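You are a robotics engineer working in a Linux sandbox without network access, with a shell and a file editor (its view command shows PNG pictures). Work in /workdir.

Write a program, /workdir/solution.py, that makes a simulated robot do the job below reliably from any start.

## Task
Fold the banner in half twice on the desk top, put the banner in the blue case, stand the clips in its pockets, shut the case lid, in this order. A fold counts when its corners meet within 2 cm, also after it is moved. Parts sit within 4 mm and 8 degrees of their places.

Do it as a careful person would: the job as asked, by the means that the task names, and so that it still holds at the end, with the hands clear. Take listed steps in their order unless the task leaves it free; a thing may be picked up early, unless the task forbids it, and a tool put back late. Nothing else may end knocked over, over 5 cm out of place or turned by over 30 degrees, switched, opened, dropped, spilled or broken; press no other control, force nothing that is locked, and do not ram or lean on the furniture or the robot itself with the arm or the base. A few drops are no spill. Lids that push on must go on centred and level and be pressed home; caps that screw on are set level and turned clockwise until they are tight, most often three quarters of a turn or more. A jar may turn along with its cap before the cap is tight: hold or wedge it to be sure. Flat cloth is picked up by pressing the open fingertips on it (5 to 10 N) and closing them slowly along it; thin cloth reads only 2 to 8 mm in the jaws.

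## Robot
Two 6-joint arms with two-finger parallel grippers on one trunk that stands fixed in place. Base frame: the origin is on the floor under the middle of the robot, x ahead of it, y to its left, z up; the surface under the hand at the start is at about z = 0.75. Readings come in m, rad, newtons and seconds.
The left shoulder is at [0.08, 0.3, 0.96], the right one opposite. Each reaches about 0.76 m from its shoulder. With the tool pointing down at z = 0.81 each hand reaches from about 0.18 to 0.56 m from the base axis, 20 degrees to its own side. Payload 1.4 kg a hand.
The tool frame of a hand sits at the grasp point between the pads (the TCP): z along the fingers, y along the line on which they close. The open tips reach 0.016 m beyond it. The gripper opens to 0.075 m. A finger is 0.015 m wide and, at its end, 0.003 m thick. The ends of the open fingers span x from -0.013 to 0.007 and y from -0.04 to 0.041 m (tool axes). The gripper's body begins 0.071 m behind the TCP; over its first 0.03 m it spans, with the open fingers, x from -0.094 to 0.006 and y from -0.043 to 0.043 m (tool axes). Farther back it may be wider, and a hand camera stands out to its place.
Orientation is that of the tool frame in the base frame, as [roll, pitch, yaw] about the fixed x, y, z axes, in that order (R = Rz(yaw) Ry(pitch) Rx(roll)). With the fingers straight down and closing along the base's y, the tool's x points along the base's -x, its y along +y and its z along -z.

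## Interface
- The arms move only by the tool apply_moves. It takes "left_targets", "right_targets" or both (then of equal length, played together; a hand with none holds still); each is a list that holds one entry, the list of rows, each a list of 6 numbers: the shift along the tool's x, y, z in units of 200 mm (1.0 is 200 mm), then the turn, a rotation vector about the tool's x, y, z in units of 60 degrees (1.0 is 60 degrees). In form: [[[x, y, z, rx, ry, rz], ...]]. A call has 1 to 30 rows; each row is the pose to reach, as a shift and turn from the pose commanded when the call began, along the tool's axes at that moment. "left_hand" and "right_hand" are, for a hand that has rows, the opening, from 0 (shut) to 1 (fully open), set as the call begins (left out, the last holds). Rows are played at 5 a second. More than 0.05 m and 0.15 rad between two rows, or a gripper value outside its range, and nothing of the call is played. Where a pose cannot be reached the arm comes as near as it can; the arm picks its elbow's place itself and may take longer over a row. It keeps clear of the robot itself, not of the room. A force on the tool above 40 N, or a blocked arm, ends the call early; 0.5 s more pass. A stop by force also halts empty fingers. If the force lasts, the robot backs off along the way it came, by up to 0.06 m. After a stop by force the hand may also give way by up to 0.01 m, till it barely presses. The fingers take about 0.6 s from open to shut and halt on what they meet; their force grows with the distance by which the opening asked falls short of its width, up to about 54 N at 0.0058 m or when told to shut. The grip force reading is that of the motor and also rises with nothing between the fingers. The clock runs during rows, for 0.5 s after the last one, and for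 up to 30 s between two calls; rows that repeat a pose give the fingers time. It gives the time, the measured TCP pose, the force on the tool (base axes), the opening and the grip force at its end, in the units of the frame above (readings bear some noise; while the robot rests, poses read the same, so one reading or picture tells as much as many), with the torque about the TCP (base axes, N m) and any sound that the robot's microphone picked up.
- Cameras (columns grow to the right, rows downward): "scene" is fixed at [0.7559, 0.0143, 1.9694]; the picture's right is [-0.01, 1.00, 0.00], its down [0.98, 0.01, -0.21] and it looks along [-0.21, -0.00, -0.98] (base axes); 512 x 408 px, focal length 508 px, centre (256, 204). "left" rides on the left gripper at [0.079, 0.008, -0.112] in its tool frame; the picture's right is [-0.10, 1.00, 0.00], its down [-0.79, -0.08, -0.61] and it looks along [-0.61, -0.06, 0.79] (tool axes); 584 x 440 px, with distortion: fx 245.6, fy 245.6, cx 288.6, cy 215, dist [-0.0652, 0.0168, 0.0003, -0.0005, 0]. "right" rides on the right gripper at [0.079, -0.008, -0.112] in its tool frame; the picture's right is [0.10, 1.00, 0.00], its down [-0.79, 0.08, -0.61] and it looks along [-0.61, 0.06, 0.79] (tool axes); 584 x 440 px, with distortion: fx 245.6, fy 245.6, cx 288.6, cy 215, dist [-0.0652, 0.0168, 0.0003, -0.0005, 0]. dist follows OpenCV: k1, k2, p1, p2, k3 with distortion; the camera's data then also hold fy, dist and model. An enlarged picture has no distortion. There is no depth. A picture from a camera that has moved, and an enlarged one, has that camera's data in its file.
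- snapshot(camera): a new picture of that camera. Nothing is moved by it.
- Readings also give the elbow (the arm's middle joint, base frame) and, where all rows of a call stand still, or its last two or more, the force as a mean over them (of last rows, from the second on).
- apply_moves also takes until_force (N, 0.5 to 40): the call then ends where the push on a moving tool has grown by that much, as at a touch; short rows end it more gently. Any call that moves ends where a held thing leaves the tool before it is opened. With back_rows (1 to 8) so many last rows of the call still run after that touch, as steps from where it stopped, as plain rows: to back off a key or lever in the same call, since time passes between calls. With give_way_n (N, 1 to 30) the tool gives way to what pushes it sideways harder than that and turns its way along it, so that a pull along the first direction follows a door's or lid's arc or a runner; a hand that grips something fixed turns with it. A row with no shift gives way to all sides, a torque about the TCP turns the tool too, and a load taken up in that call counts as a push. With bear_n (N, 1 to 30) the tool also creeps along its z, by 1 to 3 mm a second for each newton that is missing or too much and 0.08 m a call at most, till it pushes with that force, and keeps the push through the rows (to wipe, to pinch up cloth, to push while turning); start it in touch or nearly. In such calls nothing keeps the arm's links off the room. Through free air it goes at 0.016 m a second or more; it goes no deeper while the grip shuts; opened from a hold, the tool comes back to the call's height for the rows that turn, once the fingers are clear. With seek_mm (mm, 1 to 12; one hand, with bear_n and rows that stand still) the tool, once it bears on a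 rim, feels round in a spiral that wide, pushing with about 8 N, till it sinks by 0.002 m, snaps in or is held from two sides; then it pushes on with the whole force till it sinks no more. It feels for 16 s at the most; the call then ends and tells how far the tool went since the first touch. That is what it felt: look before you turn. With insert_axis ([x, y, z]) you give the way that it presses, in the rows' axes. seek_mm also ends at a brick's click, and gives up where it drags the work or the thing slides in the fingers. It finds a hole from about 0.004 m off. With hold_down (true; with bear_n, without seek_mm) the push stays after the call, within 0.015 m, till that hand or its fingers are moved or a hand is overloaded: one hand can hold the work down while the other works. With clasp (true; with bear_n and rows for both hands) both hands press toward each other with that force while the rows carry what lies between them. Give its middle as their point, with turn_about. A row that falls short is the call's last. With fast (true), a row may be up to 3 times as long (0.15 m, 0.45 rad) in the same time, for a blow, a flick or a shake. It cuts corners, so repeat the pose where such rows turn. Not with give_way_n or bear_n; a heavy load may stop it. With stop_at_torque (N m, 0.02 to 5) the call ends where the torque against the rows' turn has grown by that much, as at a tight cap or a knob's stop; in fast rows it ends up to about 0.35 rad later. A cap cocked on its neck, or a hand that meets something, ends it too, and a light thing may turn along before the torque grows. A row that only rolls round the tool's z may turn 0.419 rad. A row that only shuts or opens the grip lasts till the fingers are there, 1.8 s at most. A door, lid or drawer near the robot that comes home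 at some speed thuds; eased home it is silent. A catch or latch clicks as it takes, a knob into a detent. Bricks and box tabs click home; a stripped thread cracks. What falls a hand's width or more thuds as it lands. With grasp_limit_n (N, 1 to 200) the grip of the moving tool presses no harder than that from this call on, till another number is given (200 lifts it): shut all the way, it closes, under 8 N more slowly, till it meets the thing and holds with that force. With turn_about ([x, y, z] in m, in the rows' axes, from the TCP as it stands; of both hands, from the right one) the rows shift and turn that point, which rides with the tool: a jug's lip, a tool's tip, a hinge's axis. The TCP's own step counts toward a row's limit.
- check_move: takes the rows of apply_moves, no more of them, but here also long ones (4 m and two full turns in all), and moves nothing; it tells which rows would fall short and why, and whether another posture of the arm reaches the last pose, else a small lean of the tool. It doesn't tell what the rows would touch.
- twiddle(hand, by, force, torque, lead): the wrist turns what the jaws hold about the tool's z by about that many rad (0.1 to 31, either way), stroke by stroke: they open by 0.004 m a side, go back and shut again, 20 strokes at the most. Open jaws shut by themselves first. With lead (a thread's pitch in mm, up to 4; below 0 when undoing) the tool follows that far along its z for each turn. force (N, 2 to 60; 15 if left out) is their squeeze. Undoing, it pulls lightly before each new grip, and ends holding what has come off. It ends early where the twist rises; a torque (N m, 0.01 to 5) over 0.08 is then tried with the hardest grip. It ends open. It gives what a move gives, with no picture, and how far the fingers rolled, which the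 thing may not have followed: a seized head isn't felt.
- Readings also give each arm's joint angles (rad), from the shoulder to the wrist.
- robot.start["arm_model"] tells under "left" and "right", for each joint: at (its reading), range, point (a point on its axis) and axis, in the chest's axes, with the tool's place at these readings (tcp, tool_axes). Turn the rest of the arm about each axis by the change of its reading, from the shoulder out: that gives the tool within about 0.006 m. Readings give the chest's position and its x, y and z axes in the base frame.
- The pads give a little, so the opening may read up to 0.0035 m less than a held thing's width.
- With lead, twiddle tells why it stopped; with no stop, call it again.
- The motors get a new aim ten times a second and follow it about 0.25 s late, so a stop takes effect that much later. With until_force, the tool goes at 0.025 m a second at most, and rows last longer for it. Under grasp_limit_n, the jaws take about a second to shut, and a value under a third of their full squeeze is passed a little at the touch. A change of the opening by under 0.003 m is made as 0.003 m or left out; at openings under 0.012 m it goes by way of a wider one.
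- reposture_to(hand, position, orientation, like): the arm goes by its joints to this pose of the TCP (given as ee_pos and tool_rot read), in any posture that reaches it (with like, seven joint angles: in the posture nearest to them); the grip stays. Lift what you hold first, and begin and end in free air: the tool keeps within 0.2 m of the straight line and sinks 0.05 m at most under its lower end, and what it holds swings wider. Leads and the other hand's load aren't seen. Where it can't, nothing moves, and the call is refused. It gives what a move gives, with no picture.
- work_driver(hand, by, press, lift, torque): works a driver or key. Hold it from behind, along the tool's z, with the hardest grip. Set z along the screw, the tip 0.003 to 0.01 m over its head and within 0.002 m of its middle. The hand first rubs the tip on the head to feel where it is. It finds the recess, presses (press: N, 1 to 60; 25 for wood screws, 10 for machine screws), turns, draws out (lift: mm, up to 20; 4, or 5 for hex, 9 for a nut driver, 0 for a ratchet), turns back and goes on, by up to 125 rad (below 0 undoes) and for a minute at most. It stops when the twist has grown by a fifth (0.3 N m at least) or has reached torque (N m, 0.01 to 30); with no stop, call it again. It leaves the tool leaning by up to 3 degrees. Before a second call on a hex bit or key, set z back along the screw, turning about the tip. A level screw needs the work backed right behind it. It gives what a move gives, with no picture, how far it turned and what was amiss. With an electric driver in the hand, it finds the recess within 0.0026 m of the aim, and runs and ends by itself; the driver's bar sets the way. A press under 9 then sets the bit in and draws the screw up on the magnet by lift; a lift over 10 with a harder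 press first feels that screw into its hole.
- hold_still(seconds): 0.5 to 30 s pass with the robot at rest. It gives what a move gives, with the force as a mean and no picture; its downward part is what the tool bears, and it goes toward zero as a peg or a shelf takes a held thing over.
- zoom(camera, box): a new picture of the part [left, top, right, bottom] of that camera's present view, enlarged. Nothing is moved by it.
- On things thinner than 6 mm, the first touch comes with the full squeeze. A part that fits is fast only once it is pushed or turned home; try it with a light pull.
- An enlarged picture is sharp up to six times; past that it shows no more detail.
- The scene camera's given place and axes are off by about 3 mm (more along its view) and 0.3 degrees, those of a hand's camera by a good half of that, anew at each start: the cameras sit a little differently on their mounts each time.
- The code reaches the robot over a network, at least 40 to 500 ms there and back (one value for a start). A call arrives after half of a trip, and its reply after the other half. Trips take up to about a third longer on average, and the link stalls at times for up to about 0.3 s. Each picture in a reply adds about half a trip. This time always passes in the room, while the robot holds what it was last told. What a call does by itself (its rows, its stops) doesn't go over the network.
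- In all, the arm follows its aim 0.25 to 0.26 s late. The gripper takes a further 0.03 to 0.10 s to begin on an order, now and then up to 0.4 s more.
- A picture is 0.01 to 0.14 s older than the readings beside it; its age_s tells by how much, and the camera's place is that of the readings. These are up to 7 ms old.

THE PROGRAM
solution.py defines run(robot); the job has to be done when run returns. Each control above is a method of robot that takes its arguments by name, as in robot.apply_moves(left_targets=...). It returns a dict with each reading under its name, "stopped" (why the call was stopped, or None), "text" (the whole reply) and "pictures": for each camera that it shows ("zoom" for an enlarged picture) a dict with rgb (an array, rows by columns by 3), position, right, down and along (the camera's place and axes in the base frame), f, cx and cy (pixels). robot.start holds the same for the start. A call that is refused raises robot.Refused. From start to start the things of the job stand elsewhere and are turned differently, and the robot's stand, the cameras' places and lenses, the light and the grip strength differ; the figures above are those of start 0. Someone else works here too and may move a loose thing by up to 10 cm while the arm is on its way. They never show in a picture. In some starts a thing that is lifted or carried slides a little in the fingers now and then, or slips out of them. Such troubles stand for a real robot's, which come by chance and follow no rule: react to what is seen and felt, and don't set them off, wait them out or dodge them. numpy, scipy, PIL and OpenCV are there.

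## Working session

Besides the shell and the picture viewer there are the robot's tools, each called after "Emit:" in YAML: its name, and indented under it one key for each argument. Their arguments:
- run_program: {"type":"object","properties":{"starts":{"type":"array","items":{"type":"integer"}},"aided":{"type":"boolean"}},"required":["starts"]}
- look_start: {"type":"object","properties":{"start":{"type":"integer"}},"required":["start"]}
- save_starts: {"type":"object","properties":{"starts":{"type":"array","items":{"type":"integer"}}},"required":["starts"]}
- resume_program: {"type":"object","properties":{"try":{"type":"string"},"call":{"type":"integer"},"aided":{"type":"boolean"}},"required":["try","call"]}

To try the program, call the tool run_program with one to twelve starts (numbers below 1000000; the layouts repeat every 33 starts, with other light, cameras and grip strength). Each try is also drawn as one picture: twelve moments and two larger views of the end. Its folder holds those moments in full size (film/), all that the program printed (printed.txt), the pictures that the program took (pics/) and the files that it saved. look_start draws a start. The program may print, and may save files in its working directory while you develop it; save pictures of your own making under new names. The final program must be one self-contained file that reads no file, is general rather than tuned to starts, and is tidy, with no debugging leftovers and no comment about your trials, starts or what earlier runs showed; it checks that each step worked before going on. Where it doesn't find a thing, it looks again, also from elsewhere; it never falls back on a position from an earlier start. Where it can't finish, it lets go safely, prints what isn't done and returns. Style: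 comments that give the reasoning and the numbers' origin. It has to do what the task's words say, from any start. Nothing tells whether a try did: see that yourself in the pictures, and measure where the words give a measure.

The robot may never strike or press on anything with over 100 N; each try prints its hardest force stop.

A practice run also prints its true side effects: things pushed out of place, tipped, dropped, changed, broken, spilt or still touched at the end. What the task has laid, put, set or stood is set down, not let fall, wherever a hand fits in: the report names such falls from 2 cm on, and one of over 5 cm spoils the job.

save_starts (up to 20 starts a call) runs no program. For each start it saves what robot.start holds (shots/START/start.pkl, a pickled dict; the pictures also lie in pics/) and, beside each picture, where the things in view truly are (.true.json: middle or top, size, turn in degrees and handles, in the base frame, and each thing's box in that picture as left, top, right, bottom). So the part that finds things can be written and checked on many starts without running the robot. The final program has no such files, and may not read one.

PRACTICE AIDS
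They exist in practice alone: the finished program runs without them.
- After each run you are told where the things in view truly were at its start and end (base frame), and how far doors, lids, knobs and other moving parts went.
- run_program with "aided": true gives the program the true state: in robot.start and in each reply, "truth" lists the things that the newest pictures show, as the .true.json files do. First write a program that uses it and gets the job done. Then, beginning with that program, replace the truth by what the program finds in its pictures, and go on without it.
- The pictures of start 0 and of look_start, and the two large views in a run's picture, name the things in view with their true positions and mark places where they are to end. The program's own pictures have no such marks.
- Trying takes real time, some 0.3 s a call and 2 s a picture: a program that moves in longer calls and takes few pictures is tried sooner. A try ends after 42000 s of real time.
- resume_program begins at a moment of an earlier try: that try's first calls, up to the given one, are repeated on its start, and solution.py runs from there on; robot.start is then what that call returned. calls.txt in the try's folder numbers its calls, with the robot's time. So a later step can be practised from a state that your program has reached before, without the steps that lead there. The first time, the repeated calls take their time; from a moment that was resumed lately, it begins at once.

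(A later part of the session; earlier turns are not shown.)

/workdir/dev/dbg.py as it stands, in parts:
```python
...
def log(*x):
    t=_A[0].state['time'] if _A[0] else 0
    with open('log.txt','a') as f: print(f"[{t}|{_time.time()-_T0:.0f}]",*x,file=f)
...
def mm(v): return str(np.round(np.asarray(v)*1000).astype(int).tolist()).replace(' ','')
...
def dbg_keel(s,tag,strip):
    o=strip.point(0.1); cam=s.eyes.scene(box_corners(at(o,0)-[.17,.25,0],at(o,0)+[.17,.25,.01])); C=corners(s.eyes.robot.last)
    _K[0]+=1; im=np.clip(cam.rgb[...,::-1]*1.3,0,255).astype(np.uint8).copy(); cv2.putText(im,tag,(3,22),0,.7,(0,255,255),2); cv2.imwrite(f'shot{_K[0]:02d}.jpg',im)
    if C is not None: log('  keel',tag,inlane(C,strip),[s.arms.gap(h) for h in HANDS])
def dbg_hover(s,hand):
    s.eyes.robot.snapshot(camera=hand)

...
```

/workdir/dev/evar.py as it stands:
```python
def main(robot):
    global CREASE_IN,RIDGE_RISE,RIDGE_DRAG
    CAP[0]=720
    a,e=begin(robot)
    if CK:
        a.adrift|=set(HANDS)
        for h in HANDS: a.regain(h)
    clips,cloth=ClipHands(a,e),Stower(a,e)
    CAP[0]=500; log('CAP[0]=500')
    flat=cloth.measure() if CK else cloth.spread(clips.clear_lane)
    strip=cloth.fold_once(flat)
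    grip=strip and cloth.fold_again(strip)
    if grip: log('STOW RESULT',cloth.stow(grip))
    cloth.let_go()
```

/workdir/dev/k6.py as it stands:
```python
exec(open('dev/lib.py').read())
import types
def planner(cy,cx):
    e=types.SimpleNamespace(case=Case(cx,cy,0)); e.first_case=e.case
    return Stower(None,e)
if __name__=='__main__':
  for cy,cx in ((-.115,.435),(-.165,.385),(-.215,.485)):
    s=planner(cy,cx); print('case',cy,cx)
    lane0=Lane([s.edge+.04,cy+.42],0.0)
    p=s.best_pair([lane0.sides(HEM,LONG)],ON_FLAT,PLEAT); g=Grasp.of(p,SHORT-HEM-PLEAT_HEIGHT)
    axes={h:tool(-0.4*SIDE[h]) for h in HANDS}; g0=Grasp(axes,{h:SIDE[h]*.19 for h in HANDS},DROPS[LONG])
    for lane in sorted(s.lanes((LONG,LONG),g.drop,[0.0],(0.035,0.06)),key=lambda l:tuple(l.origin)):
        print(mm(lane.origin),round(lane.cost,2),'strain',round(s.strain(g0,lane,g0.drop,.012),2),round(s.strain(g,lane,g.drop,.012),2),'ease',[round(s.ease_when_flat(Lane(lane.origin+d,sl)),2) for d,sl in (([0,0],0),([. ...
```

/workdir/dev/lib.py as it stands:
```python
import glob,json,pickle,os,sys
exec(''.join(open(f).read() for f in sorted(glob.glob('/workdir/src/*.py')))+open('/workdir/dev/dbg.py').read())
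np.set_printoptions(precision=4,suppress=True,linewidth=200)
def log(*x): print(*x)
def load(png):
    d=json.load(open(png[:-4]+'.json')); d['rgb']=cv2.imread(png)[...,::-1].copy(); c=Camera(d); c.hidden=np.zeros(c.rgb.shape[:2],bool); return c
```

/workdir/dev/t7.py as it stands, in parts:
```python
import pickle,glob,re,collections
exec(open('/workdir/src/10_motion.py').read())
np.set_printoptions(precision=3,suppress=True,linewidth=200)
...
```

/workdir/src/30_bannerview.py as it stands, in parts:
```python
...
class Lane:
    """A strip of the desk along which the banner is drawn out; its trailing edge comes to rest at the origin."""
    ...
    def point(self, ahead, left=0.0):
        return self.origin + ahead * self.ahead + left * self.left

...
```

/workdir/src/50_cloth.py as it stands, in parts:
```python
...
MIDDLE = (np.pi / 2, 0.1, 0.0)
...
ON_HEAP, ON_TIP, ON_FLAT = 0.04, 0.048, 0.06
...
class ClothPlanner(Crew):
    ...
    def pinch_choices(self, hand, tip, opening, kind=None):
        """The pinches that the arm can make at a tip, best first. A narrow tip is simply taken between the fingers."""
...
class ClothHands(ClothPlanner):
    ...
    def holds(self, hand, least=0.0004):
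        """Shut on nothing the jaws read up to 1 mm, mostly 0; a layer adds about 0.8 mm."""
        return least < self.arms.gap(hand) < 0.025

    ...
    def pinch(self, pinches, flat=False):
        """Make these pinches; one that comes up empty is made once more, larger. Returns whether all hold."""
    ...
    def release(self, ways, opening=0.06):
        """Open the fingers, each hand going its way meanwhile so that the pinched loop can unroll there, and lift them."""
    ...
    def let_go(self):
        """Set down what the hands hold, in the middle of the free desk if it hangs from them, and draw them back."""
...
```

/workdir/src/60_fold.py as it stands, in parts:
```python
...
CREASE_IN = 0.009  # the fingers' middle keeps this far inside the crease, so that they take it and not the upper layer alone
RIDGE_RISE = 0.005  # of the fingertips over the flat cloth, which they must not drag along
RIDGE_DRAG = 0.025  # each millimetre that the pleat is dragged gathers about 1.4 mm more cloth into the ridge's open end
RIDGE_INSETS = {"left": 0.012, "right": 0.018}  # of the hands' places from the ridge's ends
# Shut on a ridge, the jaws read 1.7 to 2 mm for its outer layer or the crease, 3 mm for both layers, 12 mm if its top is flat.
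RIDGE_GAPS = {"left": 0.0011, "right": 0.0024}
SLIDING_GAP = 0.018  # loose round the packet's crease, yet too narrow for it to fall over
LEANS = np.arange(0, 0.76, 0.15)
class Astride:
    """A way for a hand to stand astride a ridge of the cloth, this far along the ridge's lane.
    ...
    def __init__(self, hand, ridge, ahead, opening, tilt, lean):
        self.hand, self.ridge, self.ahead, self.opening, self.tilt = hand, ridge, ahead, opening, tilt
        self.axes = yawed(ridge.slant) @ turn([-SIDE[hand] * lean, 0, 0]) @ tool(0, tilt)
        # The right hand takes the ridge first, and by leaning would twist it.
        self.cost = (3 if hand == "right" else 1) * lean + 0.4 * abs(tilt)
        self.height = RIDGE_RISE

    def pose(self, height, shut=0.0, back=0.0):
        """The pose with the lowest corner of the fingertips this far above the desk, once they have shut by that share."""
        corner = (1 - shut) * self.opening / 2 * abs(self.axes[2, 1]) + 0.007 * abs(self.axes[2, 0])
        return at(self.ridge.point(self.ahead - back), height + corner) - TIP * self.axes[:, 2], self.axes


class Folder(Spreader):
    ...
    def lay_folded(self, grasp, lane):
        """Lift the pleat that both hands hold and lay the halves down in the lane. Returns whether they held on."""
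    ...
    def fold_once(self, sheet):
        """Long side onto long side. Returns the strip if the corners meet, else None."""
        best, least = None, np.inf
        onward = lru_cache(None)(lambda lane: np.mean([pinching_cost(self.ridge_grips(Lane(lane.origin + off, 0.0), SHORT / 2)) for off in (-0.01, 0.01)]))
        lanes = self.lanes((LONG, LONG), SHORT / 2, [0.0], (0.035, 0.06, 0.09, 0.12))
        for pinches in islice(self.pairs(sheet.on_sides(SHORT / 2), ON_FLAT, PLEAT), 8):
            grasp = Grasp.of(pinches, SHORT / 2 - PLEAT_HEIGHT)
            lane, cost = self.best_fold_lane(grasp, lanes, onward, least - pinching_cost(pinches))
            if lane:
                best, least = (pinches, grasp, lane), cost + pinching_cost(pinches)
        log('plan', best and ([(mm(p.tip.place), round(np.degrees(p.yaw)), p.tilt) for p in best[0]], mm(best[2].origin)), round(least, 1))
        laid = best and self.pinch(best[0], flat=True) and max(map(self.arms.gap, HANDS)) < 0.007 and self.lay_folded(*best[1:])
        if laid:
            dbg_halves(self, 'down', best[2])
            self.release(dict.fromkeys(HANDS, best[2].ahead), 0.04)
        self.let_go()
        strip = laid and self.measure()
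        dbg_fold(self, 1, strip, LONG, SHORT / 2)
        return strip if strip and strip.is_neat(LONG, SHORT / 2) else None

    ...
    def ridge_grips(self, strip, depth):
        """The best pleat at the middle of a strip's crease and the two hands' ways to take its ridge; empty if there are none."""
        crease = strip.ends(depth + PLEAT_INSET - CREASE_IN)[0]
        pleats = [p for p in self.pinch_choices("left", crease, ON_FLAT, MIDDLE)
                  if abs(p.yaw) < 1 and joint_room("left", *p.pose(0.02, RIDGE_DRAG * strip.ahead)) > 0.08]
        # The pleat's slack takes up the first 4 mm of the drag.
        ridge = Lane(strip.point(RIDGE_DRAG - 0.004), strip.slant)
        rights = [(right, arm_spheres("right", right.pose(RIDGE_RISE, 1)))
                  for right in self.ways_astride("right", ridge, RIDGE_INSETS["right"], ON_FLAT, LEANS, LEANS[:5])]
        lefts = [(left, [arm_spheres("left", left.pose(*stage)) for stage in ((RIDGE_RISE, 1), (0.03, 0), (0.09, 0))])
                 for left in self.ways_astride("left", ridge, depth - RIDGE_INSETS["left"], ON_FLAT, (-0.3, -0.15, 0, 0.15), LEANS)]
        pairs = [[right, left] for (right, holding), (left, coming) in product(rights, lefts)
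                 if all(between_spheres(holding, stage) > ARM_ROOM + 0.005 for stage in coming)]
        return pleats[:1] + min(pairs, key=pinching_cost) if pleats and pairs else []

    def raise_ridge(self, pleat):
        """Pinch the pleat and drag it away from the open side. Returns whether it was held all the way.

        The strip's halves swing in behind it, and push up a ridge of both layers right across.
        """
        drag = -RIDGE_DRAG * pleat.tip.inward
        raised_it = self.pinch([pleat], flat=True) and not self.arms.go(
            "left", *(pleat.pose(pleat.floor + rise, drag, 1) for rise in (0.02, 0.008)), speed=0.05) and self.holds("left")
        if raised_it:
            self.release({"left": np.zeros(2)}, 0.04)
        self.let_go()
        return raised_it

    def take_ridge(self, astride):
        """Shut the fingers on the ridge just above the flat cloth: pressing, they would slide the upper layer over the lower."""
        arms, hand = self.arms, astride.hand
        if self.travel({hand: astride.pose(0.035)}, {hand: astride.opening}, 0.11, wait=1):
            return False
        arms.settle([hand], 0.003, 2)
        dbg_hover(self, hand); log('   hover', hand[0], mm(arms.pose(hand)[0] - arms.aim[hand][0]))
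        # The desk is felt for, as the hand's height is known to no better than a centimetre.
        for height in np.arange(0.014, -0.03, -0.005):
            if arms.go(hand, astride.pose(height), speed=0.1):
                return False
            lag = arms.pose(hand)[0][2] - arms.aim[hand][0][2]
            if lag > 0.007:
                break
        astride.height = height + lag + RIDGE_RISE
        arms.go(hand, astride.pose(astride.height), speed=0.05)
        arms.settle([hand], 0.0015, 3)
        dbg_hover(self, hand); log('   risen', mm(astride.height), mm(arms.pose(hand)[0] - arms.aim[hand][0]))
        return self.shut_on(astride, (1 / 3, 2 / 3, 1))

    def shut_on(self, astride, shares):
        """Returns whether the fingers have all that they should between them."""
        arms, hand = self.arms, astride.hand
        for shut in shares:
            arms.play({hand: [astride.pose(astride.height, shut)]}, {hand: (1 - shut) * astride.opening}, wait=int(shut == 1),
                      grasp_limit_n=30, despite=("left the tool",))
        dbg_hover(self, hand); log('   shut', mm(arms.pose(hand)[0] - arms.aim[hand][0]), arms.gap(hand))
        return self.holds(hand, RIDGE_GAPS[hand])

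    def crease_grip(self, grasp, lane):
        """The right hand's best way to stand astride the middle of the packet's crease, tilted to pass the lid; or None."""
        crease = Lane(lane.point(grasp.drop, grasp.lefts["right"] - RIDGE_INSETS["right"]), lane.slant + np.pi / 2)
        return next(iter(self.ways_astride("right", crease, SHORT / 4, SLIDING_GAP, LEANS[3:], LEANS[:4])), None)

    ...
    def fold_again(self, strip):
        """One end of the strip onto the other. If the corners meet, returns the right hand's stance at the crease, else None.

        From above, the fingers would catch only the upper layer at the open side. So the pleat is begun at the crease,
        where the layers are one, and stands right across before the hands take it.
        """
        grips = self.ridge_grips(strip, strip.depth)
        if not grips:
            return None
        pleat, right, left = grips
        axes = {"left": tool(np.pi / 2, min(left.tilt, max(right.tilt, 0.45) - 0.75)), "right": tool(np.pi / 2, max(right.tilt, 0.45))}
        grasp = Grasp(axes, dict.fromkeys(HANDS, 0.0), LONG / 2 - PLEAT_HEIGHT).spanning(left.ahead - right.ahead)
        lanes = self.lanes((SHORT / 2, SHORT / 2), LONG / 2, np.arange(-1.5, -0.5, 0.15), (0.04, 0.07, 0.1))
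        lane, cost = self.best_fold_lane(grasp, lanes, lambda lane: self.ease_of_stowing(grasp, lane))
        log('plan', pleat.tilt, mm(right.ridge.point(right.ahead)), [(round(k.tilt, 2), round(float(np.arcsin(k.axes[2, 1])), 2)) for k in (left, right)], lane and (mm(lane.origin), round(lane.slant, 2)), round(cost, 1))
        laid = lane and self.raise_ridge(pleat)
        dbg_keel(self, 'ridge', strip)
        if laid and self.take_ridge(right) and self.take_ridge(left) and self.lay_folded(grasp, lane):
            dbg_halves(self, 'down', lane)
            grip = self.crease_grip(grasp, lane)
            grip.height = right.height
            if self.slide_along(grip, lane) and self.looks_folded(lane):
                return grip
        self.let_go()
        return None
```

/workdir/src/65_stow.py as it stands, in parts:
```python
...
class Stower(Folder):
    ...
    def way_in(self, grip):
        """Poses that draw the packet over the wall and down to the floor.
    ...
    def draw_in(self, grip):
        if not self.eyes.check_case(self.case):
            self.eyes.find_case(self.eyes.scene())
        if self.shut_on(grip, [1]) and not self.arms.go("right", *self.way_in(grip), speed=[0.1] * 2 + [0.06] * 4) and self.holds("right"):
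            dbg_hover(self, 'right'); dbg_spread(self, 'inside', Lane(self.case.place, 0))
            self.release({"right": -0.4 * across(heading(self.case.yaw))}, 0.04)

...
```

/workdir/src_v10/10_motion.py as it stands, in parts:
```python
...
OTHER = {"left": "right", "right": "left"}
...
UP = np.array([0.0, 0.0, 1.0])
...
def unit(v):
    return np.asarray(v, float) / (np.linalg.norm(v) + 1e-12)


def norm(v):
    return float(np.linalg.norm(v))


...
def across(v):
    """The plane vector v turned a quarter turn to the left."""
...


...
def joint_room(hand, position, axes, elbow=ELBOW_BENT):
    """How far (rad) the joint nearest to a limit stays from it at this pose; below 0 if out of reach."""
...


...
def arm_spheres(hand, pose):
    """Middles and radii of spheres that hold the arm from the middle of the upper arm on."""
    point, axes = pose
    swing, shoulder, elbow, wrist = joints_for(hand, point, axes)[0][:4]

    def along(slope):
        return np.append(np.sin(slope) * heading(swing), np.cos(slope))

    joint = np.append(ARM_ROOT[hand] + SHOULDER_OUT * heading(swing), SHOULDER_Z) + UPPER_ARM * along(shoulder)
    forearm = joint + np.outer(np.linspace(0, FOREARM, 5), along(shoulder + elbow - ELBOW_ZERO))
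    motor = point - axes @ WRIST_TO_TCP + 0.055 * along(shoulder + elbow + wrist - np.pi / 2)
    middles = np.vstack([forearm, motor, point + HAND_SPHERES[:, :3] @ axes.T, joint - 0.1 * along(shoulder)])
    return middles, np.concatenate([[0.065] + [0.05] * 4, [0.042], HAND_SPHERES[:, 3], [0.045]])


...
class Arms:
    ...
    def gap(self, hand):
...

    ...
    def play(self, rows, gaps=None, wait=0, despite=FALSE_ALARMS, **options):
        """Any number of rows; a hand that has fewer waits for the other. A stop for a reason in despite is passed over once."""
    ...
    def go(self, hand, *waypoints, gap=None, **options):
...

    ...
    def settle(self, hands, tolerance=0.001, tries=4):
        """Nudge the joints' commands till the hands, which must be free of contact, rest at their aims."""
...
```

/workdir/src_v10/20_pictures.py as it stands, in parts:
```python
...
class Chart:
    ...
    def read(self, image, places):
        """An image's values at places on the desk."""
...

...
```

```bash
cd /workdir && python3 - <<'P'
s=open('src/10_motion.py').read()
s=s.replace("np.concatenate([[0.065] + [0.05] * 4,","np.concatenate([[0.078] + [0.05] * 4,")
open('src/10_motion.py','w').write(s)
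s=open('src/60_fold.py').read()
def rep(a,b):
    global s
    assert s.count(a)==1,a
    s=s.replace(a,b)
rep('''RIDGE_RISE = 0.005  # of the fingertips over the flat cloth, which they must not drag along
RIDGE_DRAG = 0.025  # each millimetre that the pleat is dragged gathers about 1.4 mm more cloth into the ridge's open end
''','''RIDGE_RISE = 0.0045  # of the fingertips over the flat cloth, which they must not drag along
''')
rep('''RIDGE_GAPS = {"left": 0.0011, "right": 0.0024}
''','''RIDGE_GAPS, WEDGED = {"left": 0.0011, "right": 0.0024}, 0.007
''')
rep("< 0.007 and self.lay_folded","< WEDGED and self.lay_folded")
rep('''self.hand, self.ridge, self.ahead, self.opening, self.tilt = hand, ridge, ahead, opening, tilt
''','''self.hand, self.ridge, self.ahead, self.opening, self.tilt, self.lean = hand, ridge, ahead, opening, tilt, lean
''')
rep('''        # The right hand takes the ridge first, and by leaning would twist it.
        self.cost = (3 if hand == "right" else 1) * lean + 0.4 * abs(tilt)
        self.height = RIDGE_RISE
''','''        # Where the right hand leans, its higher finger may pass over the inner layer.
        self.cost = (8 if hand == "right" else 1) * lean + 0.4 * abs(tilt)
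        self.height = RIDGE_RISE

    def leaning(self, more):
        return Astride(self.hand, self.ridge, self.ahead, self.opening, self.tilt, self.lean + more)
''')
rep('''        pleats = [p for p in self.pinch_choices("left", crease, ON_FLAT, MIDDLE)
                  if abs(p.yaw) < 1 and joint_room("left", *p.pose(0.02, RIDGE_DRAG * strip.ahead)) > 0.08]
        # The pleat's slack takes up the first 4 mm of the drag.
        ridge = Lane(strip.point(RIDGE_DRAG - 0.004), strip.slant)
''','''        pleats = [p for p in self.pinch_choices("left", crease, ON_FLAT, MIDDLE) if abs(p.yaw) < 1]
        ridge = Lane(strip.origin, strip.slant)
''')
a=s.index('    def raise_ridge'); b=s.index('    def take_ridge')
s=s[:a]+'''    def raise_ridge(self, pleat):
        """Pinch the pleat: the strip's halves swing in, and push up a ridge of both layers right across. Returns whether it held."""
        held = self.pinch([pleat], flat=True) and not self.arms.go("left", pleat.pose(pleat.floor + 0.008, shut=1), speed=0.05)
        if held:
            self.release({"left": np.zeros(2)}, 0.04)
        self.let_go()
        return held

'''+s[b:]
a=s.index('        astride.height = height + lag + RIDGE_RISE'); b=s.index('    def shut_on')
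s=s[:a]+'''        astride.height = height + lag + RIDGE_RISE
        for _ in range(3):
            arms.go(hand, astride.pose(astride.height), gap=astride.opening, speed=0.05)
            arms.settle([hand], 0.0015, 3)
            dbg_hover(self, hand); log('   risen', mm(astride.height), mm(arms.pose(hand)[0] - arms.aim[hand][0]))
            if self.shut_on(astride, (1 / 3, 2 / 3, 1)) and arms.gap(hand) < WEDGED:
                return True
            dbg_keel(self, 'miss', astride.ridge)
            # Too high, the fingers miss the inner layer; too low, they lift the flanks and wedge the top flat.
            astride.height += 0.004 if arms.gap(hand) > WEDGED else -0.002
        return False

'''+s[b:]
rep('''        if laid and self.take_ridge(right) and self.take_ridge(left) and self.lay_folded(grasp, lane):
''','''        # The robot may reckon the left elbow nearer to the right wrist than it is, and hold it back.
        if laid and self.take_ridge(right) and any(map(self.take_ridge, (left, left.leaning(0.2)))) and self.lay_folded(grasp, lane):
''')
open('src/60_fold.py','w').write(s)
P
grep -n "ridge = Lane\|raise_ridge" -A6 src_v10/60_fold.py | sed -n 1,30p; sed -i 's/,RIDGE_DRAG//' dev/e25.tpl; python3 dev/k10.py
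```

```text
119:    def raise_ridge(self, pleat):
120-        """A pleat in the crease draws both halves of the strip together, and leaves a ridge of both layers right across."""
121-        raised_it = self.pinch([pleat], flat=True)
122-        if raised_it:
123-            self.arms.go("left", pleat.pose(RIDGE_RISE + 0.003, shut=1), speed=0.08)
124-            self.release({"left": np.zeros(2)}, 0.04)
125-        self.let_go()
--
171:        if self.raise_ridge(pleat):
172-            dbg_keel(self, 'ridge', strip)
173-            laid = self.take_ridge(right)
174-            dbg_keel(self, 'right', strip)
175-            laid = laid and self.take_ridge(left)
176-            dbg_keel(self, 'left', strip)
177-            laid = laid and self.lay_folded(grasp, lane)
-0.515 0.435 strip [350,-32] 1.9 P 0.3 R 0.75/0.00 L 0.00/0.75 | lane [369,160] -1.2 1.8 grip 0.45/0.00 turn [-8. 21. -0.] room 1.07 0.074 way 0.56 0.074 look 0.15 0.51 t 1.5 3.0
-0.465 0.485 strip [345,18] 1.5 P 0.15 R 0.60/0.00 L -0.15/0.60 | lane [424,232] -1.5 2.1 grip 0.45/0.00 turn [-1. 20.  0.] room 1.04 0.062 way 0.53 0.074 look 0.14 0.47 t 2.1 4.0
-0.315 0.435 strip [350,138] 1.0 P 0 R 0.75/0.00 L 0.00/0.75 | lane [434,262] -1.5 1.3 grip 0.45/0.00 turn [-2. 23.  0.] room 0.84 0.072 way 0.9 0.074 look 0.14 0.59 t 2.4 2.9
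-0.265 0.385 strip [350,158] 1.1 P 0 R 0.75/0.00 L 0.00/0.75 | lane [404,252] -1.5 1.2 grip 0.45/0.00 turn [-2. 23.  0.] room 1.01 0.042 way 0.83 0.074 look 0.14 0.61 t 2.3 2.8
-0.265 0.485 strip [345,188] 1.0 P 0 R 0.75/0.00 L 0.00/0.75 | lane [424,252] -1.5 1.6 grip 0.45/0.00 turn [-2. 23.  0.] room 0.94 0.062 way 0.65 0.074 look 0.14 0.51 t 2.2 2.0
-0.215 0.435 strip [350,178] 1.4 P 0 R 0.75/0.00 L 0.00/0.75 | lane [404,242] -1.5 1.4 grip 0.45/0.00 turn [-2. 23.  0.] room 1.06 0.042 way 0.97 0.074 look 0.14 0.56 t 2.3 2.6
-0.215 0.485 strip [345,178] 1.3 P 0 R 0.75/0.00 L 0.00/0.75 | lane [424,242] -1.5 1.6 grip 0.45/0.00 turn [-2. 23.  0.] room 0.99 0.062 way 0.69 0.074 look 0.14 0.49 t 1.8 2.1
-0.165 0.385 strip [350,198] 2.3 P 0 R 0.75/0.00 L 0.00/0.75 | lane [404,262] -1.5 1.2 grip 0.45/0.00 turn [-2. 23.  0.] room 0.96 0.042 way 0.77 0.074 look 0.15 0.57 t 2.0 2.1
-0.115 0.435 strip [350,248] 3.3 P 0 R 0.60/0.30 L 0.00/0.60 | lane [399,320] -1.2 1.9 grip 0.60/0.00 turn [-2.  5. -0.] room 0.77 0.094 way 0.77 0.084 look 0.15 0.47 t 1.6 2.5
```

```bash
cd /workdir && cat > dev/k12.py <<'P'
exec(open('dev/k6.py').read().split("if __name__")[0])
names=['elbow','f1','f2','f3','f4','motor','wrist','body','b+','b-','fi+','fi-','t+','t-','c0','cam','upper']
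def show(tag,h,pose,P,short):
    a,b=arm_spheres(h,pose),arm_spheres(OTHER[h],P)
    D=np.linalg.norm(a[0][:,None]-b[0],axis=-1)-a[1][:,None]-b[1]; i,j=np.unravel_index(D.argmin(),D.shape)
    if j in(0,1,16): a,b,i,j=b,a,j,i
    if i in (0,1,16):
        f=unit(a[0][1]-a[0][0]); lat=unit(np.cross(UP,f)); n=np.cross(f,lat); v=b[0][j]-a[0][0]
        print(tag,names[i],names[j],'model',mm(D.min()),'short',mm(short),'along,up,lat',mm([v@f,v@n,abs(v@lat)]),'slope',round(np.degrees(np.arcsin(f[2]))))
for f in glob.glob('runs/023*/D.pkl'):
    for h,R,P,t,gap in pickle.load(open(f,'rb')):
        m=re.search(r'row (\d+): the arm would meet the other arm; short by ([\d.]+)',t)
        if m: show('hit',h,R[int(m[1])-1],P,float(m[2]))
for tag,o,lt,ll,rt,rl,z in [('043',[363,166],-.15,.3,.75,0,.014),('040',[373,138],-.15,.6,.75,0,-.011),('041',[374,137],-.15,.45,.6,.15,-.011)]:
    ridge=Lane(np.array(o)/1000-[.018,0],0.0)
    show(tag,'left',Astride('left',ridge,.134,.06,lt,ll).pose(z),Astride('right',ridge,.018,.06,rt,rl).pose(.014,1),0)
P
python3 dev/k12.py
```

```text
hit f1 motor model -18 short 4 along,up,lat [76,-62,39] slope -5
hit elbow motor model 2 short 3 along,up,lat [61,-85,62] slope -5
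hit elbow f4 model -4 short 6 along,up,lat [72,-26,97] slope -3
hit upper motor model -4 short 3 along,up,lat [-90,-100,75] slope -3
hit elbow motor model -9 short 6 along,up,lat [-38,-70,77] slope -3
hit elbow motor model -2 short 4 along,up,lat [2,-89,78] slope -3
hit upper motor model -10 short 4 along,up,lat [-77,-75,76] slope -3
hit upper motor model -7 short 6 along,up,lat [-13,-110,73] slope -7
hit upper motor model 2 short 5 along,up,lat [15,-102,68] slope -7
hit upper motor model -10 short 6 along,up,lat [-112,-35,69] slope 6
hit elbow motor model -15 short 5 along,up,lat [58,-55,68] slope 6
hit f1 motor model 0 short 4 along,up,lat [91,-70,53] slope 6
hit f1 motor model -12 short 4 along,up,lat [83,-55,54] slope 6
hit elbow motor model -9 short 5 along,up,lat [54,-49,84] slope 6
hit elbow motor model 3 short 7 along,up,lat [14,15,121] slope 21
hit elbow motor model -16 short 6 along,up,lat [-62,57,61] slope 21
hit f1 motor model 4 short 4 along,up,lat [92,-17,90] slope 21
hit elbow motor model 11 short 3 along,up,lat [55,-4,119] slope 21
hit f1 motor model 24 short 4 along,up,lat [90,15,112] slope 24
hit elbow motor model 21 short 5 along,up,lat [36,45,128] slope 24
hit elbow b- model -24 short 7 along,up,lat [-24,-45,73] slope 24
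hit elbow motor model 9 short 3 along,up,lat [23,20,125] slope 27
hit f1 f4 model -15 short 4 along,up,lat [89,-31,74] slope -9
hit elbow f4 model -25 short 4 along,up,lat [69,-45,61] slope -9
hit upper motor model -3 short 6 along,up,lat [-33,-140,68] slope -9
hit elbow f4 model -20 short 3 along,up,lat [30,-39,97] slope -9
043 elbow motor model 11 short 0 along,up,lat [13,-121,47] slope -14
040 elbow motor model 7 short 0 along,up,lat [15,-94,85] slope -17
041 elbow motor model 9 short 0 along,up,lat [43,-72,98] slope -14
```

```bash
cd /workdir && sed -i 's/\[\[0.078\] + \[0.05\]/[[0.071] + [0.05]/' src/10_motion.py && python3 dev/k10.py | cut -c1-150; dev/v.sh e25 "CAP[0]=260" ""; CLOTH=1 timeout 500 python3 dev/mock.py 7 3 | grep -v "floor\|MOCK low" | sed -n 20,42p | cut -c1-150; dev/v.sh e25 "CAP[0]=520"
```

```text
-0.515 0.435 strip [350,-32] 1.9 P 0.3 R 0.75/0.00 L 0.00/0.75 | lane [369,160] -1.2 1.8 grip 0.45/0.00 turn [-8. 21. -0.] room 1.07 0.074 way 0.56 0.
-0.465 0.485 strip [345,18] 1.5 P 0.15 R 0.60/0.00 L -0.15/0.60 | lane [424,232] -1.5 2.0 grip 0.45/0.00 turn [-1. 20.  0.] room 1.04 0.062 way 0.53 0
-0.315 0.435 strip [350,138] 1.0 P 0 R 0.75/0.00 L -0.15/0.60 | lane [404,262] -1.5 1.4 grip 0.45/0.00 turn [-1. 17.  0.] room 0.96 0.042 way 0.9 0.07
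-0.265 0.385 strip [350,158] 1.0 P 0 R 0.75/0.00 L 0.00/0.75 | lane [404,252] -1.5 1.2 grip 0.45/0.00 turn [-2. 23.  0.] room 1.01 0.042 way 0.83 0.07
-0.265 0.485 strip [345,188] 0.9 P 0 R 0.75/0.00 L 0.00/0.75 | lane [424,252] -1.5 1.6 grip 0.45/0.00 turn [-2. 23.  0.] room 0.94 0.062 way 0.65 0.07
-0.215 0.435 strip [350,178] 1.3 P 0 R 0.75/0.00 L 0.00/0.75 | lane [404,272] -1.5 1.4 grip 0.45/0.00 turn [-2. 23.  0.] room 0.9 0.042 way 0.85 0.074
-0.215 0.485 strip [345,178] 1.2 P 0 R 0.75/0.00 L 0.00/0.75 | lane [424,242] -1.5 1.6 grip 0.45/0.00 turn [-2. 23.  0.] room 0.99 0.062 way 0.69 0.07
-0.165 0.385 strip [350,198] 2.2 P 0 R 0.75/0.00 L 0.00/0.75 | lane [404,262] -1.5 1.2 grip 0.45/0.00 turn [-2. 23.  0.] room 0.96 0.042 way 0.77 0.07
-0.115 0.435 strip [350,248] 3.3 P 0 R 0.60/0.30 L 0.00/0.60 | lane [399,320] -1.2 1.8 grip 0.60/0.00 turn [-2.  5. -0.] room 0.77 0.094 way 0.77 0.08
built
[50.2|10] MOCK stage 3 lane [35,423] 0.0
[57.2|10] sheet [294,108] -0.0 w 420 d [257,257,257,257,257] ext [258,421] corners [('2', 89), ('2', 89)] A 0.108
[57.2|10]   TRUE 3:[1,209,4] 0:[1,-209,4] 2:[256,209,4] 1:[256,-209,4]
[57.2|10] checkpoint flat_43 43
[57.2|13] plan ([('[443,316]', 90, 0), ('[443,-102]', 89, 0)], '[350,138]') 1.5
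[67.7|13] pinch l [443,316] ang 180 yaw 90 tilt 0.0 askew 90  press 0,0,-20 shut 0,0,-20 up -2,-0,23 gap 0.003
[67.7|13] pinch r [443,-102] ang 180 yaw 89 tilt 0.0 askew 90  press 0,0,-20 shut 0,0,-20 up -1,-1,22 gap 0.003
[74.2|14]    still [[84,-239,-162],[339,-239,-162],[339,179,-162],[84,179,-162]] span 380
[79.1|14]    down [[-181,-239,-9],[74,-239,-9],[74,179,-9],[-181,179,-9]] span 380
[86.1|15] sheet [350,137] -0.0 w 422 d [149,149,149,149,149] ext [149,423] corners [('0', 90), ('2', 89)] A 0.063
[86.1|15] FOLD1 true 0 True top-bottom l,r ['[0,0,0]', '[0,0,0]'] [[0,-209,4],[0,-209,4],[0,211,4],[0,211,4]]
[86.1|15] checkpoint fold1_64 64
[86.1|18] plan 0 [368,137] [(0, -0.75), (np.float64(0.75), 0.0)] ('[402,299]', np.float64(-1.35)) 1.3
[96.0|18] pinch l [506,137] ang 180 yaw -0 tilt 0.0 askew 90  press -0,-0,-20 shut -0,-0,-20 up 0,1,22 gap 0.003
[103.3|18]   keel ridge [[0,-209,4],[0,-209,4],[0,211,4],[0,211,4]] [0.04, 0.04]
[107.7|18]    hover r [0,0,0]
[118.9|18]    risen -21 [0,0,0]
[122.0|18]    shut [0,0,0] 0.003
[122.0|18]   keel right [[0,-209,4],[0,-209,4],[0,211,4],[0,211,4]] [0.04, 0.003]
[125.1|19]    hover l [1,1,2]
[135.4|19]    risen -19 [0,0,0]
[138.5|19]    shut [-1,0,1] 0.003
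[138.5|19]   keel left [[0,-209,4],[0,-209,4],[0,211,4],[0,211,4]] [0.003, 0.003]
runs/031_start7/ck_flat.pkl call 381 t 614.2
built
```

Emit:
resume_program:
  try: "031_start7"
  call: 175
  aided: true

```text
start 7: the program ran to its end; ended at 432 s after 99 calls; force stops 0; side effects: none; picture: runs/044_start7/film.png
truly, at the start (base frame, m): banner middle [0.59, 0.12, 0.768], its own corners [[0.455, 0.172, 0.764], [0.521, 0.113, 0.752], [0.703, 0.124, 0.751], [0.7, 0.203, 0.751]], 29% lying open; desk top top [0.535, 0.01, 0.75], turned -90.0 degrees; banner case top [0.466, -0.315, 0.754], turned -90.0 degrees; orange banner clip middle [0.304, 0.394, 0.765], turned 3.0 degrees; orange banner clip middle [0.606, 0.417, 0.765], turned -67.0 degrees; orange banner clip middle [0.298, 0.315, 0.765], turned -77.0 degrees; orange banner clip middle [0.426, 0.386, 0.765], turned 152.0 degrees; case lid middle [0.601, -0.315, 0.924], turned to 105.0 degrees (shut 0.0, open 105.0); blue case middle [0.435, -0.315, 0.772], turned -90.0 degrees
truly, at the end (base frame, m): banner middle [0.419, 0.125, 0.753], its own corners [[0.348, 0.218, 0.753], [0.35, 0.223, 0.752], [0.348, 0.22, 0.752], [0.349, 0.217, 0.751]], 27% lying open; desk top top [0.535, 0.01, 0.75], turned -90.0 degrees; banner case top [0.466, -0.315, 0.754], turned -90.0 degrees; orange banner clip middle [0.304, 0.467, 0.765], turned 37.0 degrees; orange banner clip middle [0.606, 0.417, 0.765], turned -67.0 degrees; orange banner clip middle [0.374, 0.471, 0.765], turned 30.0 degrees; orange banner clip middle [0.446, 0.475, 0.765], turned -154.0 degrees; case lid middle [0.601, -0.315, 0.924], turned to 105.0 degrees (shut 0.0, open 105.0); blue case middle [0.435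, -0.315, 0.772], turned -90.0 degrees
truly, parts that move: case lid turns from 0 (shut) to 105 (open) degrees: 105 at the start, 105 to 105 on the way, 105 at the end; right cable flap turns from 0 (shut) to 100 (open) degrees: -0 at the start, -0 to -0 on the way, -0 at the end
```

```bash
cd /workdir; tail -n +5 runs/044_start7/log.txt | cut -c1-220; ls runs/044_start7 runs/044_start7/pics | grep -v json | tr '\n' ' '
```

```text
[280.5|14] plan ([('[458,352]', 86, 0), ('[440,-61]', 88, 0)], '[353,138]') 1.5
[299.1|132] pinch l [458,352] ang 180 yaw 86 tilt 0.0 askew 90  press -2,1,-3 shut 1,1,-3 up 1,-1,26 gap 0.002
[299.1|135] pinch r [440,-61] ang 180 yaw 88 tilt 0.0 askew 90  press -0,3,3 shut 3,1,3 up -1,1,20 gap 0.002
[306.1|191]    still [[4,204,-132],[16,206,-131],[24,-207,-134],[6,-205,-135]] span 380
[311.3|237]    down [[-125,203,-12],[-119,208,-12],[-119,-209,-12],[-121,-207,-12]] span 378
[319.5|275] sheet [355,138] -0.0 w 416 d [146,147,147,147,146] ext [149,418] corners [('5', 91), ('3', 89)] A 0.061
[319.5|275] FOLD1 true 8 True top-bottom l,r ['[6,5,0]', '[-2,3,0]'] [[-1,204,1],[5,209,1],[7,-208,1],[5,-205,1]]
[319.5|275] checkpoint fold1_406 406
[319.5|278] plan 0 [373,138] [(0, -0.75), (np.float64(0.75), 0.0)] ('[407,232]', np.float64(-1.5)) 1.3
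[335.2|376] pinch l [509,138] ang 180 yaw -0 tilt 0.0 askew 90  press -1,-0,-1 shut -7,0,-2 up -1,-2,20 gap 0.0023
[342.9|420]   keel ridge [[14,194,1],[18,200,1],[25,-195,1],[23,-193,1]] [0.0403, 0.0403]
[347.6|431]    hover r [0,3,1]
[356.3|499]    risen 13 [1,1,1]
[362.4|548]    shut [2,2,2] 0.003
[362.4|553]   keel right [[4,181,1],[6,186,1],[23,-193,1],[21,-192,1]] [0.0403, 0.003]
[368.0|607]    hover l [-1,0,0]
[377.4|724]    risen 4 [1,0,1]
[381.8|788]    shut [2,0,3] 0.0023
[381.8|796]   keel left [[4,181,1],[7,186,1],[23,-193,1],[21,-192,1]] [0.0023, 0.003]
[393.0|997]    still [[-9,-60,-202],[4,-53,-212],[5,-56,-212],[6,-53,-210]] span 116
[408.2|1320]    down [[-179,-60,-15],[-183,-57,-16],[-181,-58,-16],[-178,-58,-17]] span 115
[419.8|1482]    opened 5 [[9,-59,3],[5,-57,2],[7,-59,2],[10,-58,1]]
[422.9|1506] sheet [420,224] -1.54 w 145 d [208,208,208,208,208] ext [165,152] corners [('2', 89), ('1', 93)] A 0.023
[422.9|1506] FOLD2 true 5 True [[4,-73,3],[0,-70,2],[2,-73,2],[5,-72,1]]
[422.9|1506] checkpoint fold2_473 473
[422.9|1511] case [430,-315] [ -0.3 104.8] 0.92
[426.0|1533]    shut [1,0,3] 0.0023
[431.1|1556] case [430,-315] [ -0.3 104.8] 0.92
[431.1|1558] STOW RESULT False
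runs/044_start7: calls.txt ck_flat_385.pkl ck_fold1_406.pkl ck_fold2_473.pkl film film.png log.txt pics printed.txt shot01.jpg shot02.jpg shot03.jpg solution.py view01.jpg view02.jpg view03.jpg view04.jpg  runs/044_start7/pics: 210_zoom.png 213_zoom.png 214_zoom.png 223_left.png 224_right.png 228_scene.png 230_scene.png 235_zoom.png 236_zoom.png 245_left.png 251_zoom.png 255_right.png 264_right.png 268_right.png 269_zoom.png 274_left.png 284_left.png 288_left.png 289_zoom.png 294_scene.png 298_scene.png 305_right.png 307_zoom.png 308_zoom.png 310_right.png 314_zoom.png 315_zoom.png 
```

```bash
cd /workdir && python3 - <<'P'
import cv2,numpy as np
d='runs/044_start7/'
ims=[cv2.rotate(cv2.imread(d+f'pics/{n}.png'),cv2.ROTATE_180) for n in ('268_right','288_left','305_right','310_right')]+[cv2.imread(d+'pics/307_zoom.png'),cv2.imread(d+'pics/315_zoom.png')]
ims=[cv2.resize(np.clip(i*1.4,0,255).astype(np.uint8),(584,440)) for i in ims]
cv2.imwrite('v/a.png',np.vstack([np.hstack(ims[:3]),np.hstack(ims[3:])]))
P
```

```text
(no output)
```

View /workdir/v/a.png

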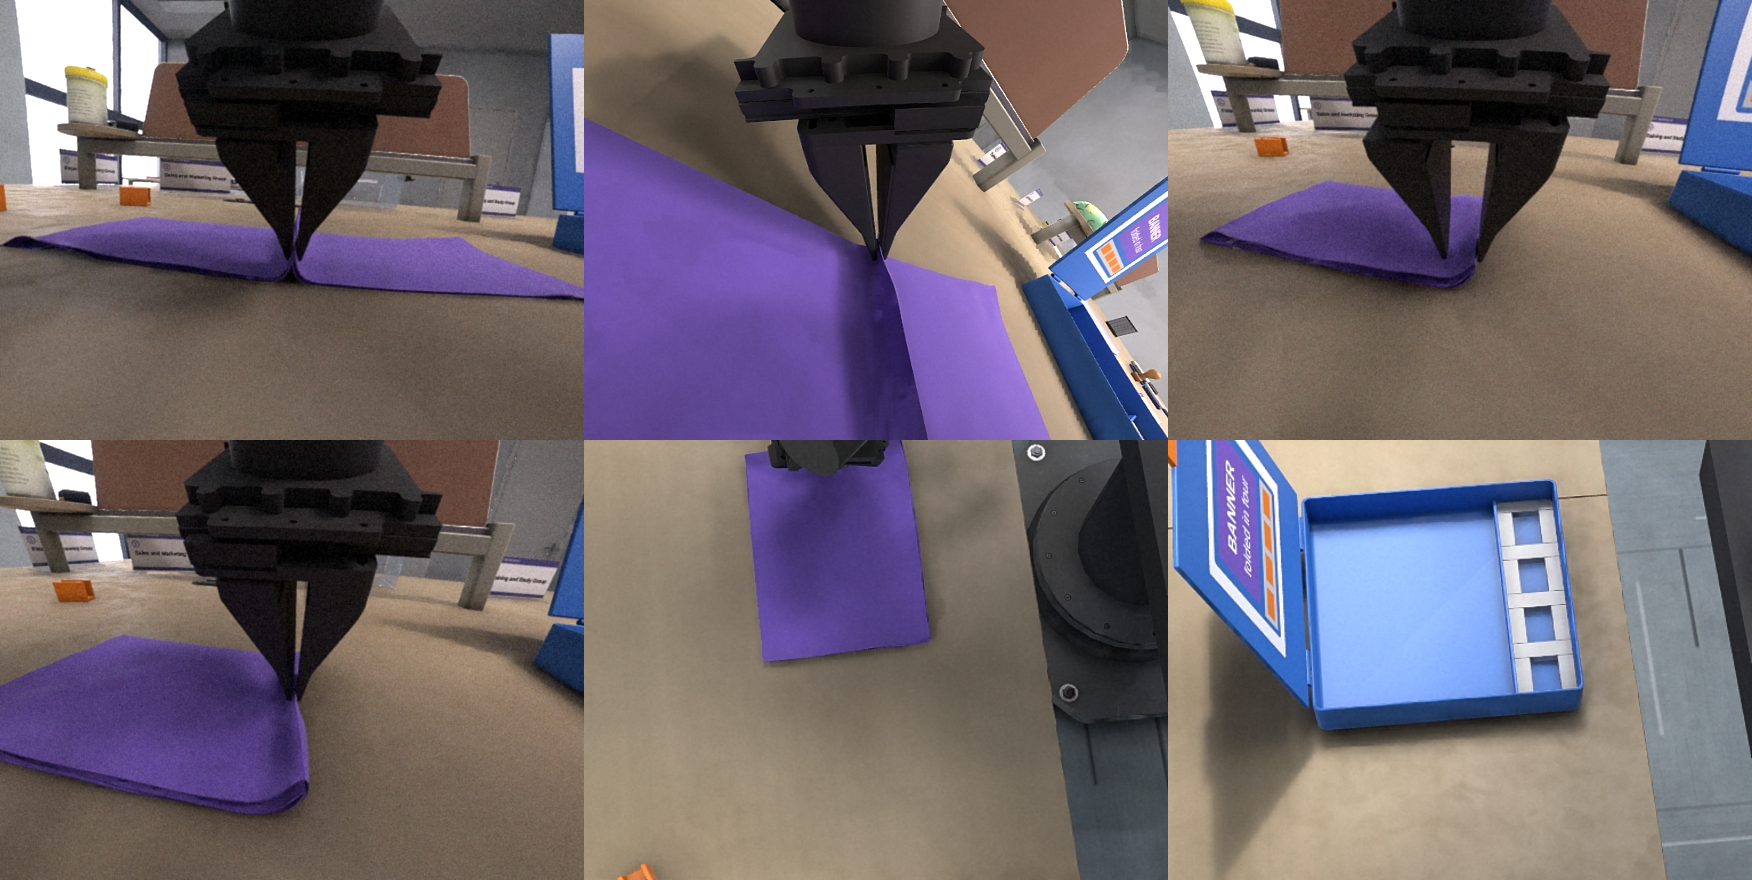

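```bash
cd /workdir && python3 - <<'P'
s=open('src/60_fold.py').read()
a=s.index('        astride.height = height + lag + RIDGE_RISE'); b=s.index('    def crease_grip')
s=s[:a]+'''        astride.height = height + lag + RIDGE_RISE
        return self.shut_on(astride, 3)

    def shut_on(self, astride, tries):
        """Returns whether the fingers have all the ridge's layers between them."""
        arms, hand = self.arms, astride.hand
        for attempt in range(tries):
            if attempt:
                # Too high, the fingers miss the inner layer; too low, they lift the flanks and wedge the top flat.
                astride.height += 0.004 if arms.gap(hand) > WEDGED else -0.002
            arms.go(hand, astride.pose(astride.height), gap=astride.opening, speed=0.05)
            arms.settle([hand], 0.0015, 3)
            dbg_hover(self, hand); log('   risen', mm(astride.height), mm(arms.pose(hand)[0] - arms.aim[hand][0]))
            for shut in np.linspace(0, 1, 1 + int(np.ceil(astride.opening / 0.021)))[1:]:
                arms.play({hand: [astride.pose(astride.height, shut)]}, {hand: (1 - shut) * astride.opening}, wait=int(shut == 1),
                          grasp_limit_n=30, despite=("left the tool",))
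            dbg_hover(self, hand); log('   shut', mm(arms.pose(hand)[0] - arms.aim[hand][0]), arms.gap(hand))
            if RIDGE_GAPS[hand] < arms.gap(hand) < WEDGED:
                return True
            dbg_keel(self, 'miss', astride.ridge)
        return False

'''+s[b:]
open('src/60_fold.py','w').write(s)
s=open('src/65_stow.py').read()
a='''        if self.shut_on(grip, [1]) and not self.arms.go("right", *self.way_in(grip), speed=[0.1] * 2 + [0.06] * 4) and self.holds("right"):
'''
assert a in s
s=s.replace(a,'''        # If need be the outer layer will do, as the inner one lies within it all the way.
        self.shut_on(grip, 2)
        if self.holds("right") and not self.arms.go("right", *self.way_in(grip), speed=[0.1] * 2 + [0.06] * 4) and self.holds("right"):
''')
open('src/65_stow.py','w').write(s)
P
dev/v.sh e25 "CAP[0]=260" ""; CLOTH=1 timeout 500 python3 dev/mock.py 7 3 | grep -v "floor\|MOCK low" | sed -n 42,58p | cut -c1-150; dev/v.sh e25 "CAP[0]=490"
```

```text
built
[138.5|19]   keel left [[0,-209,4],[0,-209,4],[0,211,4],[0,211,4]] [0.003, 0.003]
[149.4|19]    still [[140,-459,-225],[140,-459,-225],[140,-39,-225],[140,-39,-225]] span 119
[162.6|20]    down [[164,-133,-10],[164,-133,-10],[-246,-41,-10],[-246,-41,-10]] span 118
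[172.4|20]    opened 0 [[0,-74,4],[0,-74,4],[0,-74,4],[0,-74,4]]
[175.3|20] sheet [403,300] -1.35 w 149 d [216,216,215,216,216] ext [191,149] corners [('3', 89), ('2', 90)] A 0.023
[175.3|20] FOLD2 true 0 True [[0,-75,4],[0,-75,4],[0,-75,4],[0,-75,4]]
[175.3|20] checkpoint fold2_134 134
[175.3|20] case [435,-315] [ -0. 105.] 1.0
[177.5|21]    risen -21 [0,0,0]
[178.8|21]    shut [0,0,0] 0.003
[189.2|22]    inside 0 [[-44,-100,4],[-44,-100,4],[-44,-100,4],[-44,-100,4]]
[196.5|22] sheet [477,-229] -1.71 w 176 d [186,188,203,204,199] ext [211,174] corners [('24', 78), ('1', 91)] A 0.028
[196.5|22] STOWED x [-46,105] y [-100,100] [0.0, 0.0, 0.0, 0.0, 0.0] 0.78 [0,0,0,-1,0,0]
[196.5|22] FOLD3 true 0 False [[196,-60,4],[196,-60,4],[196,-60,4],[196,-60,4]]
[196.5|22] checkpoint fold3_149 149
[196.5|23] case [435,-315] [ -0. 105.] 0.92
[206.0|23] pinch r [450,-337] ang 180 yaw -0 tilt 0.3 askew 90  press -0,0,-20 shut -0,0,-20 up -0,-2,23 gap 0.003
runs/031_start7/ck_flat.pkl call 381 t 614.2
built
```

Emit:
resume_program:
  try: "031_start7"
  call: 175
  aided: true

```text
start 7: the program ran to its end; ended at 491 s after 141 calls; force stops 0; side effects: banner is still touched; picture: runs/045_start7/film.png
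truly, at the start (base frame, m): banner middle [0.59, 0.12, 0.768], its own corners [[0.455, 0.172, 0.764], [0.521, 0.113, 0.752], [0.703, 0.124, 0.751], [0.7, 0.203, 0.751]], 29% lying open; desk top top [0.535, 0.01, 0.75], turned -90.0 degrees; banner case top [0.466, -0.315, 0.754], turned -90.0 degrees; orange banner clip middle [0.304, 0.394, 0.765], turned 3.0 degrees; orange banner clip middle [0.606, 0.417, 0.765], turned -67.0 degrees; orange banner clip middle [0.298, 0.315, 0.765], turned -77.0 degrees; orange banner clip middle [0.426, 0.386, 0.765], turned 152.0 degrees; case lid middle [0.601, -0.315, 0.924], turned to 105.0 degrees (shut 0.0, open 105.0); blue case middle [0.435, -0.315, 0.772], turned -90.0 degrees
truly, at the end (base frame, m): banner middle [0.442, -0.066, 0.764], its own corners [[0.394, -0.048, 0.768], [0.467, -0.057, 0.751], [0.439, -0.224, 0.776], [0.348, -0.18, 0.751]], 26% lying open; desk top top [0.535, 0.01, 0.75], turned -90.0 degrees; banner case top [0.466, -0.315, 0.754], turned -90.0 degrees; orange banner clip middle [0.304, 0.467, 0.765], turned 37.0 degrees; orange banner clip middle [0.606, 0.417, 0.765], turned -67.0 degrees; orange banner clip middle [0.374, 0.471, 0.765], turned 30.0 degrees; orange banner clip middle [0.446, 0.475, 0.765], turned -154.0 degrees; case lid middle [0.601, -0.315, 0.924], turned to 105.0 degrees (shut 0.0, open 105.0); blue case middle [0.435, -0.315, 0.772], turned -90.0 degrees
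truly, parts that move: case lid turns from 0 (shut) to 105 (open) degrees: 105 at the start, 105 to 105 on the way, 105 at the end; right cable flap turns from 0 (shut) to 100 (open) degrees: -0 at the start, -0 to -0 on the way, -0 at the end
```

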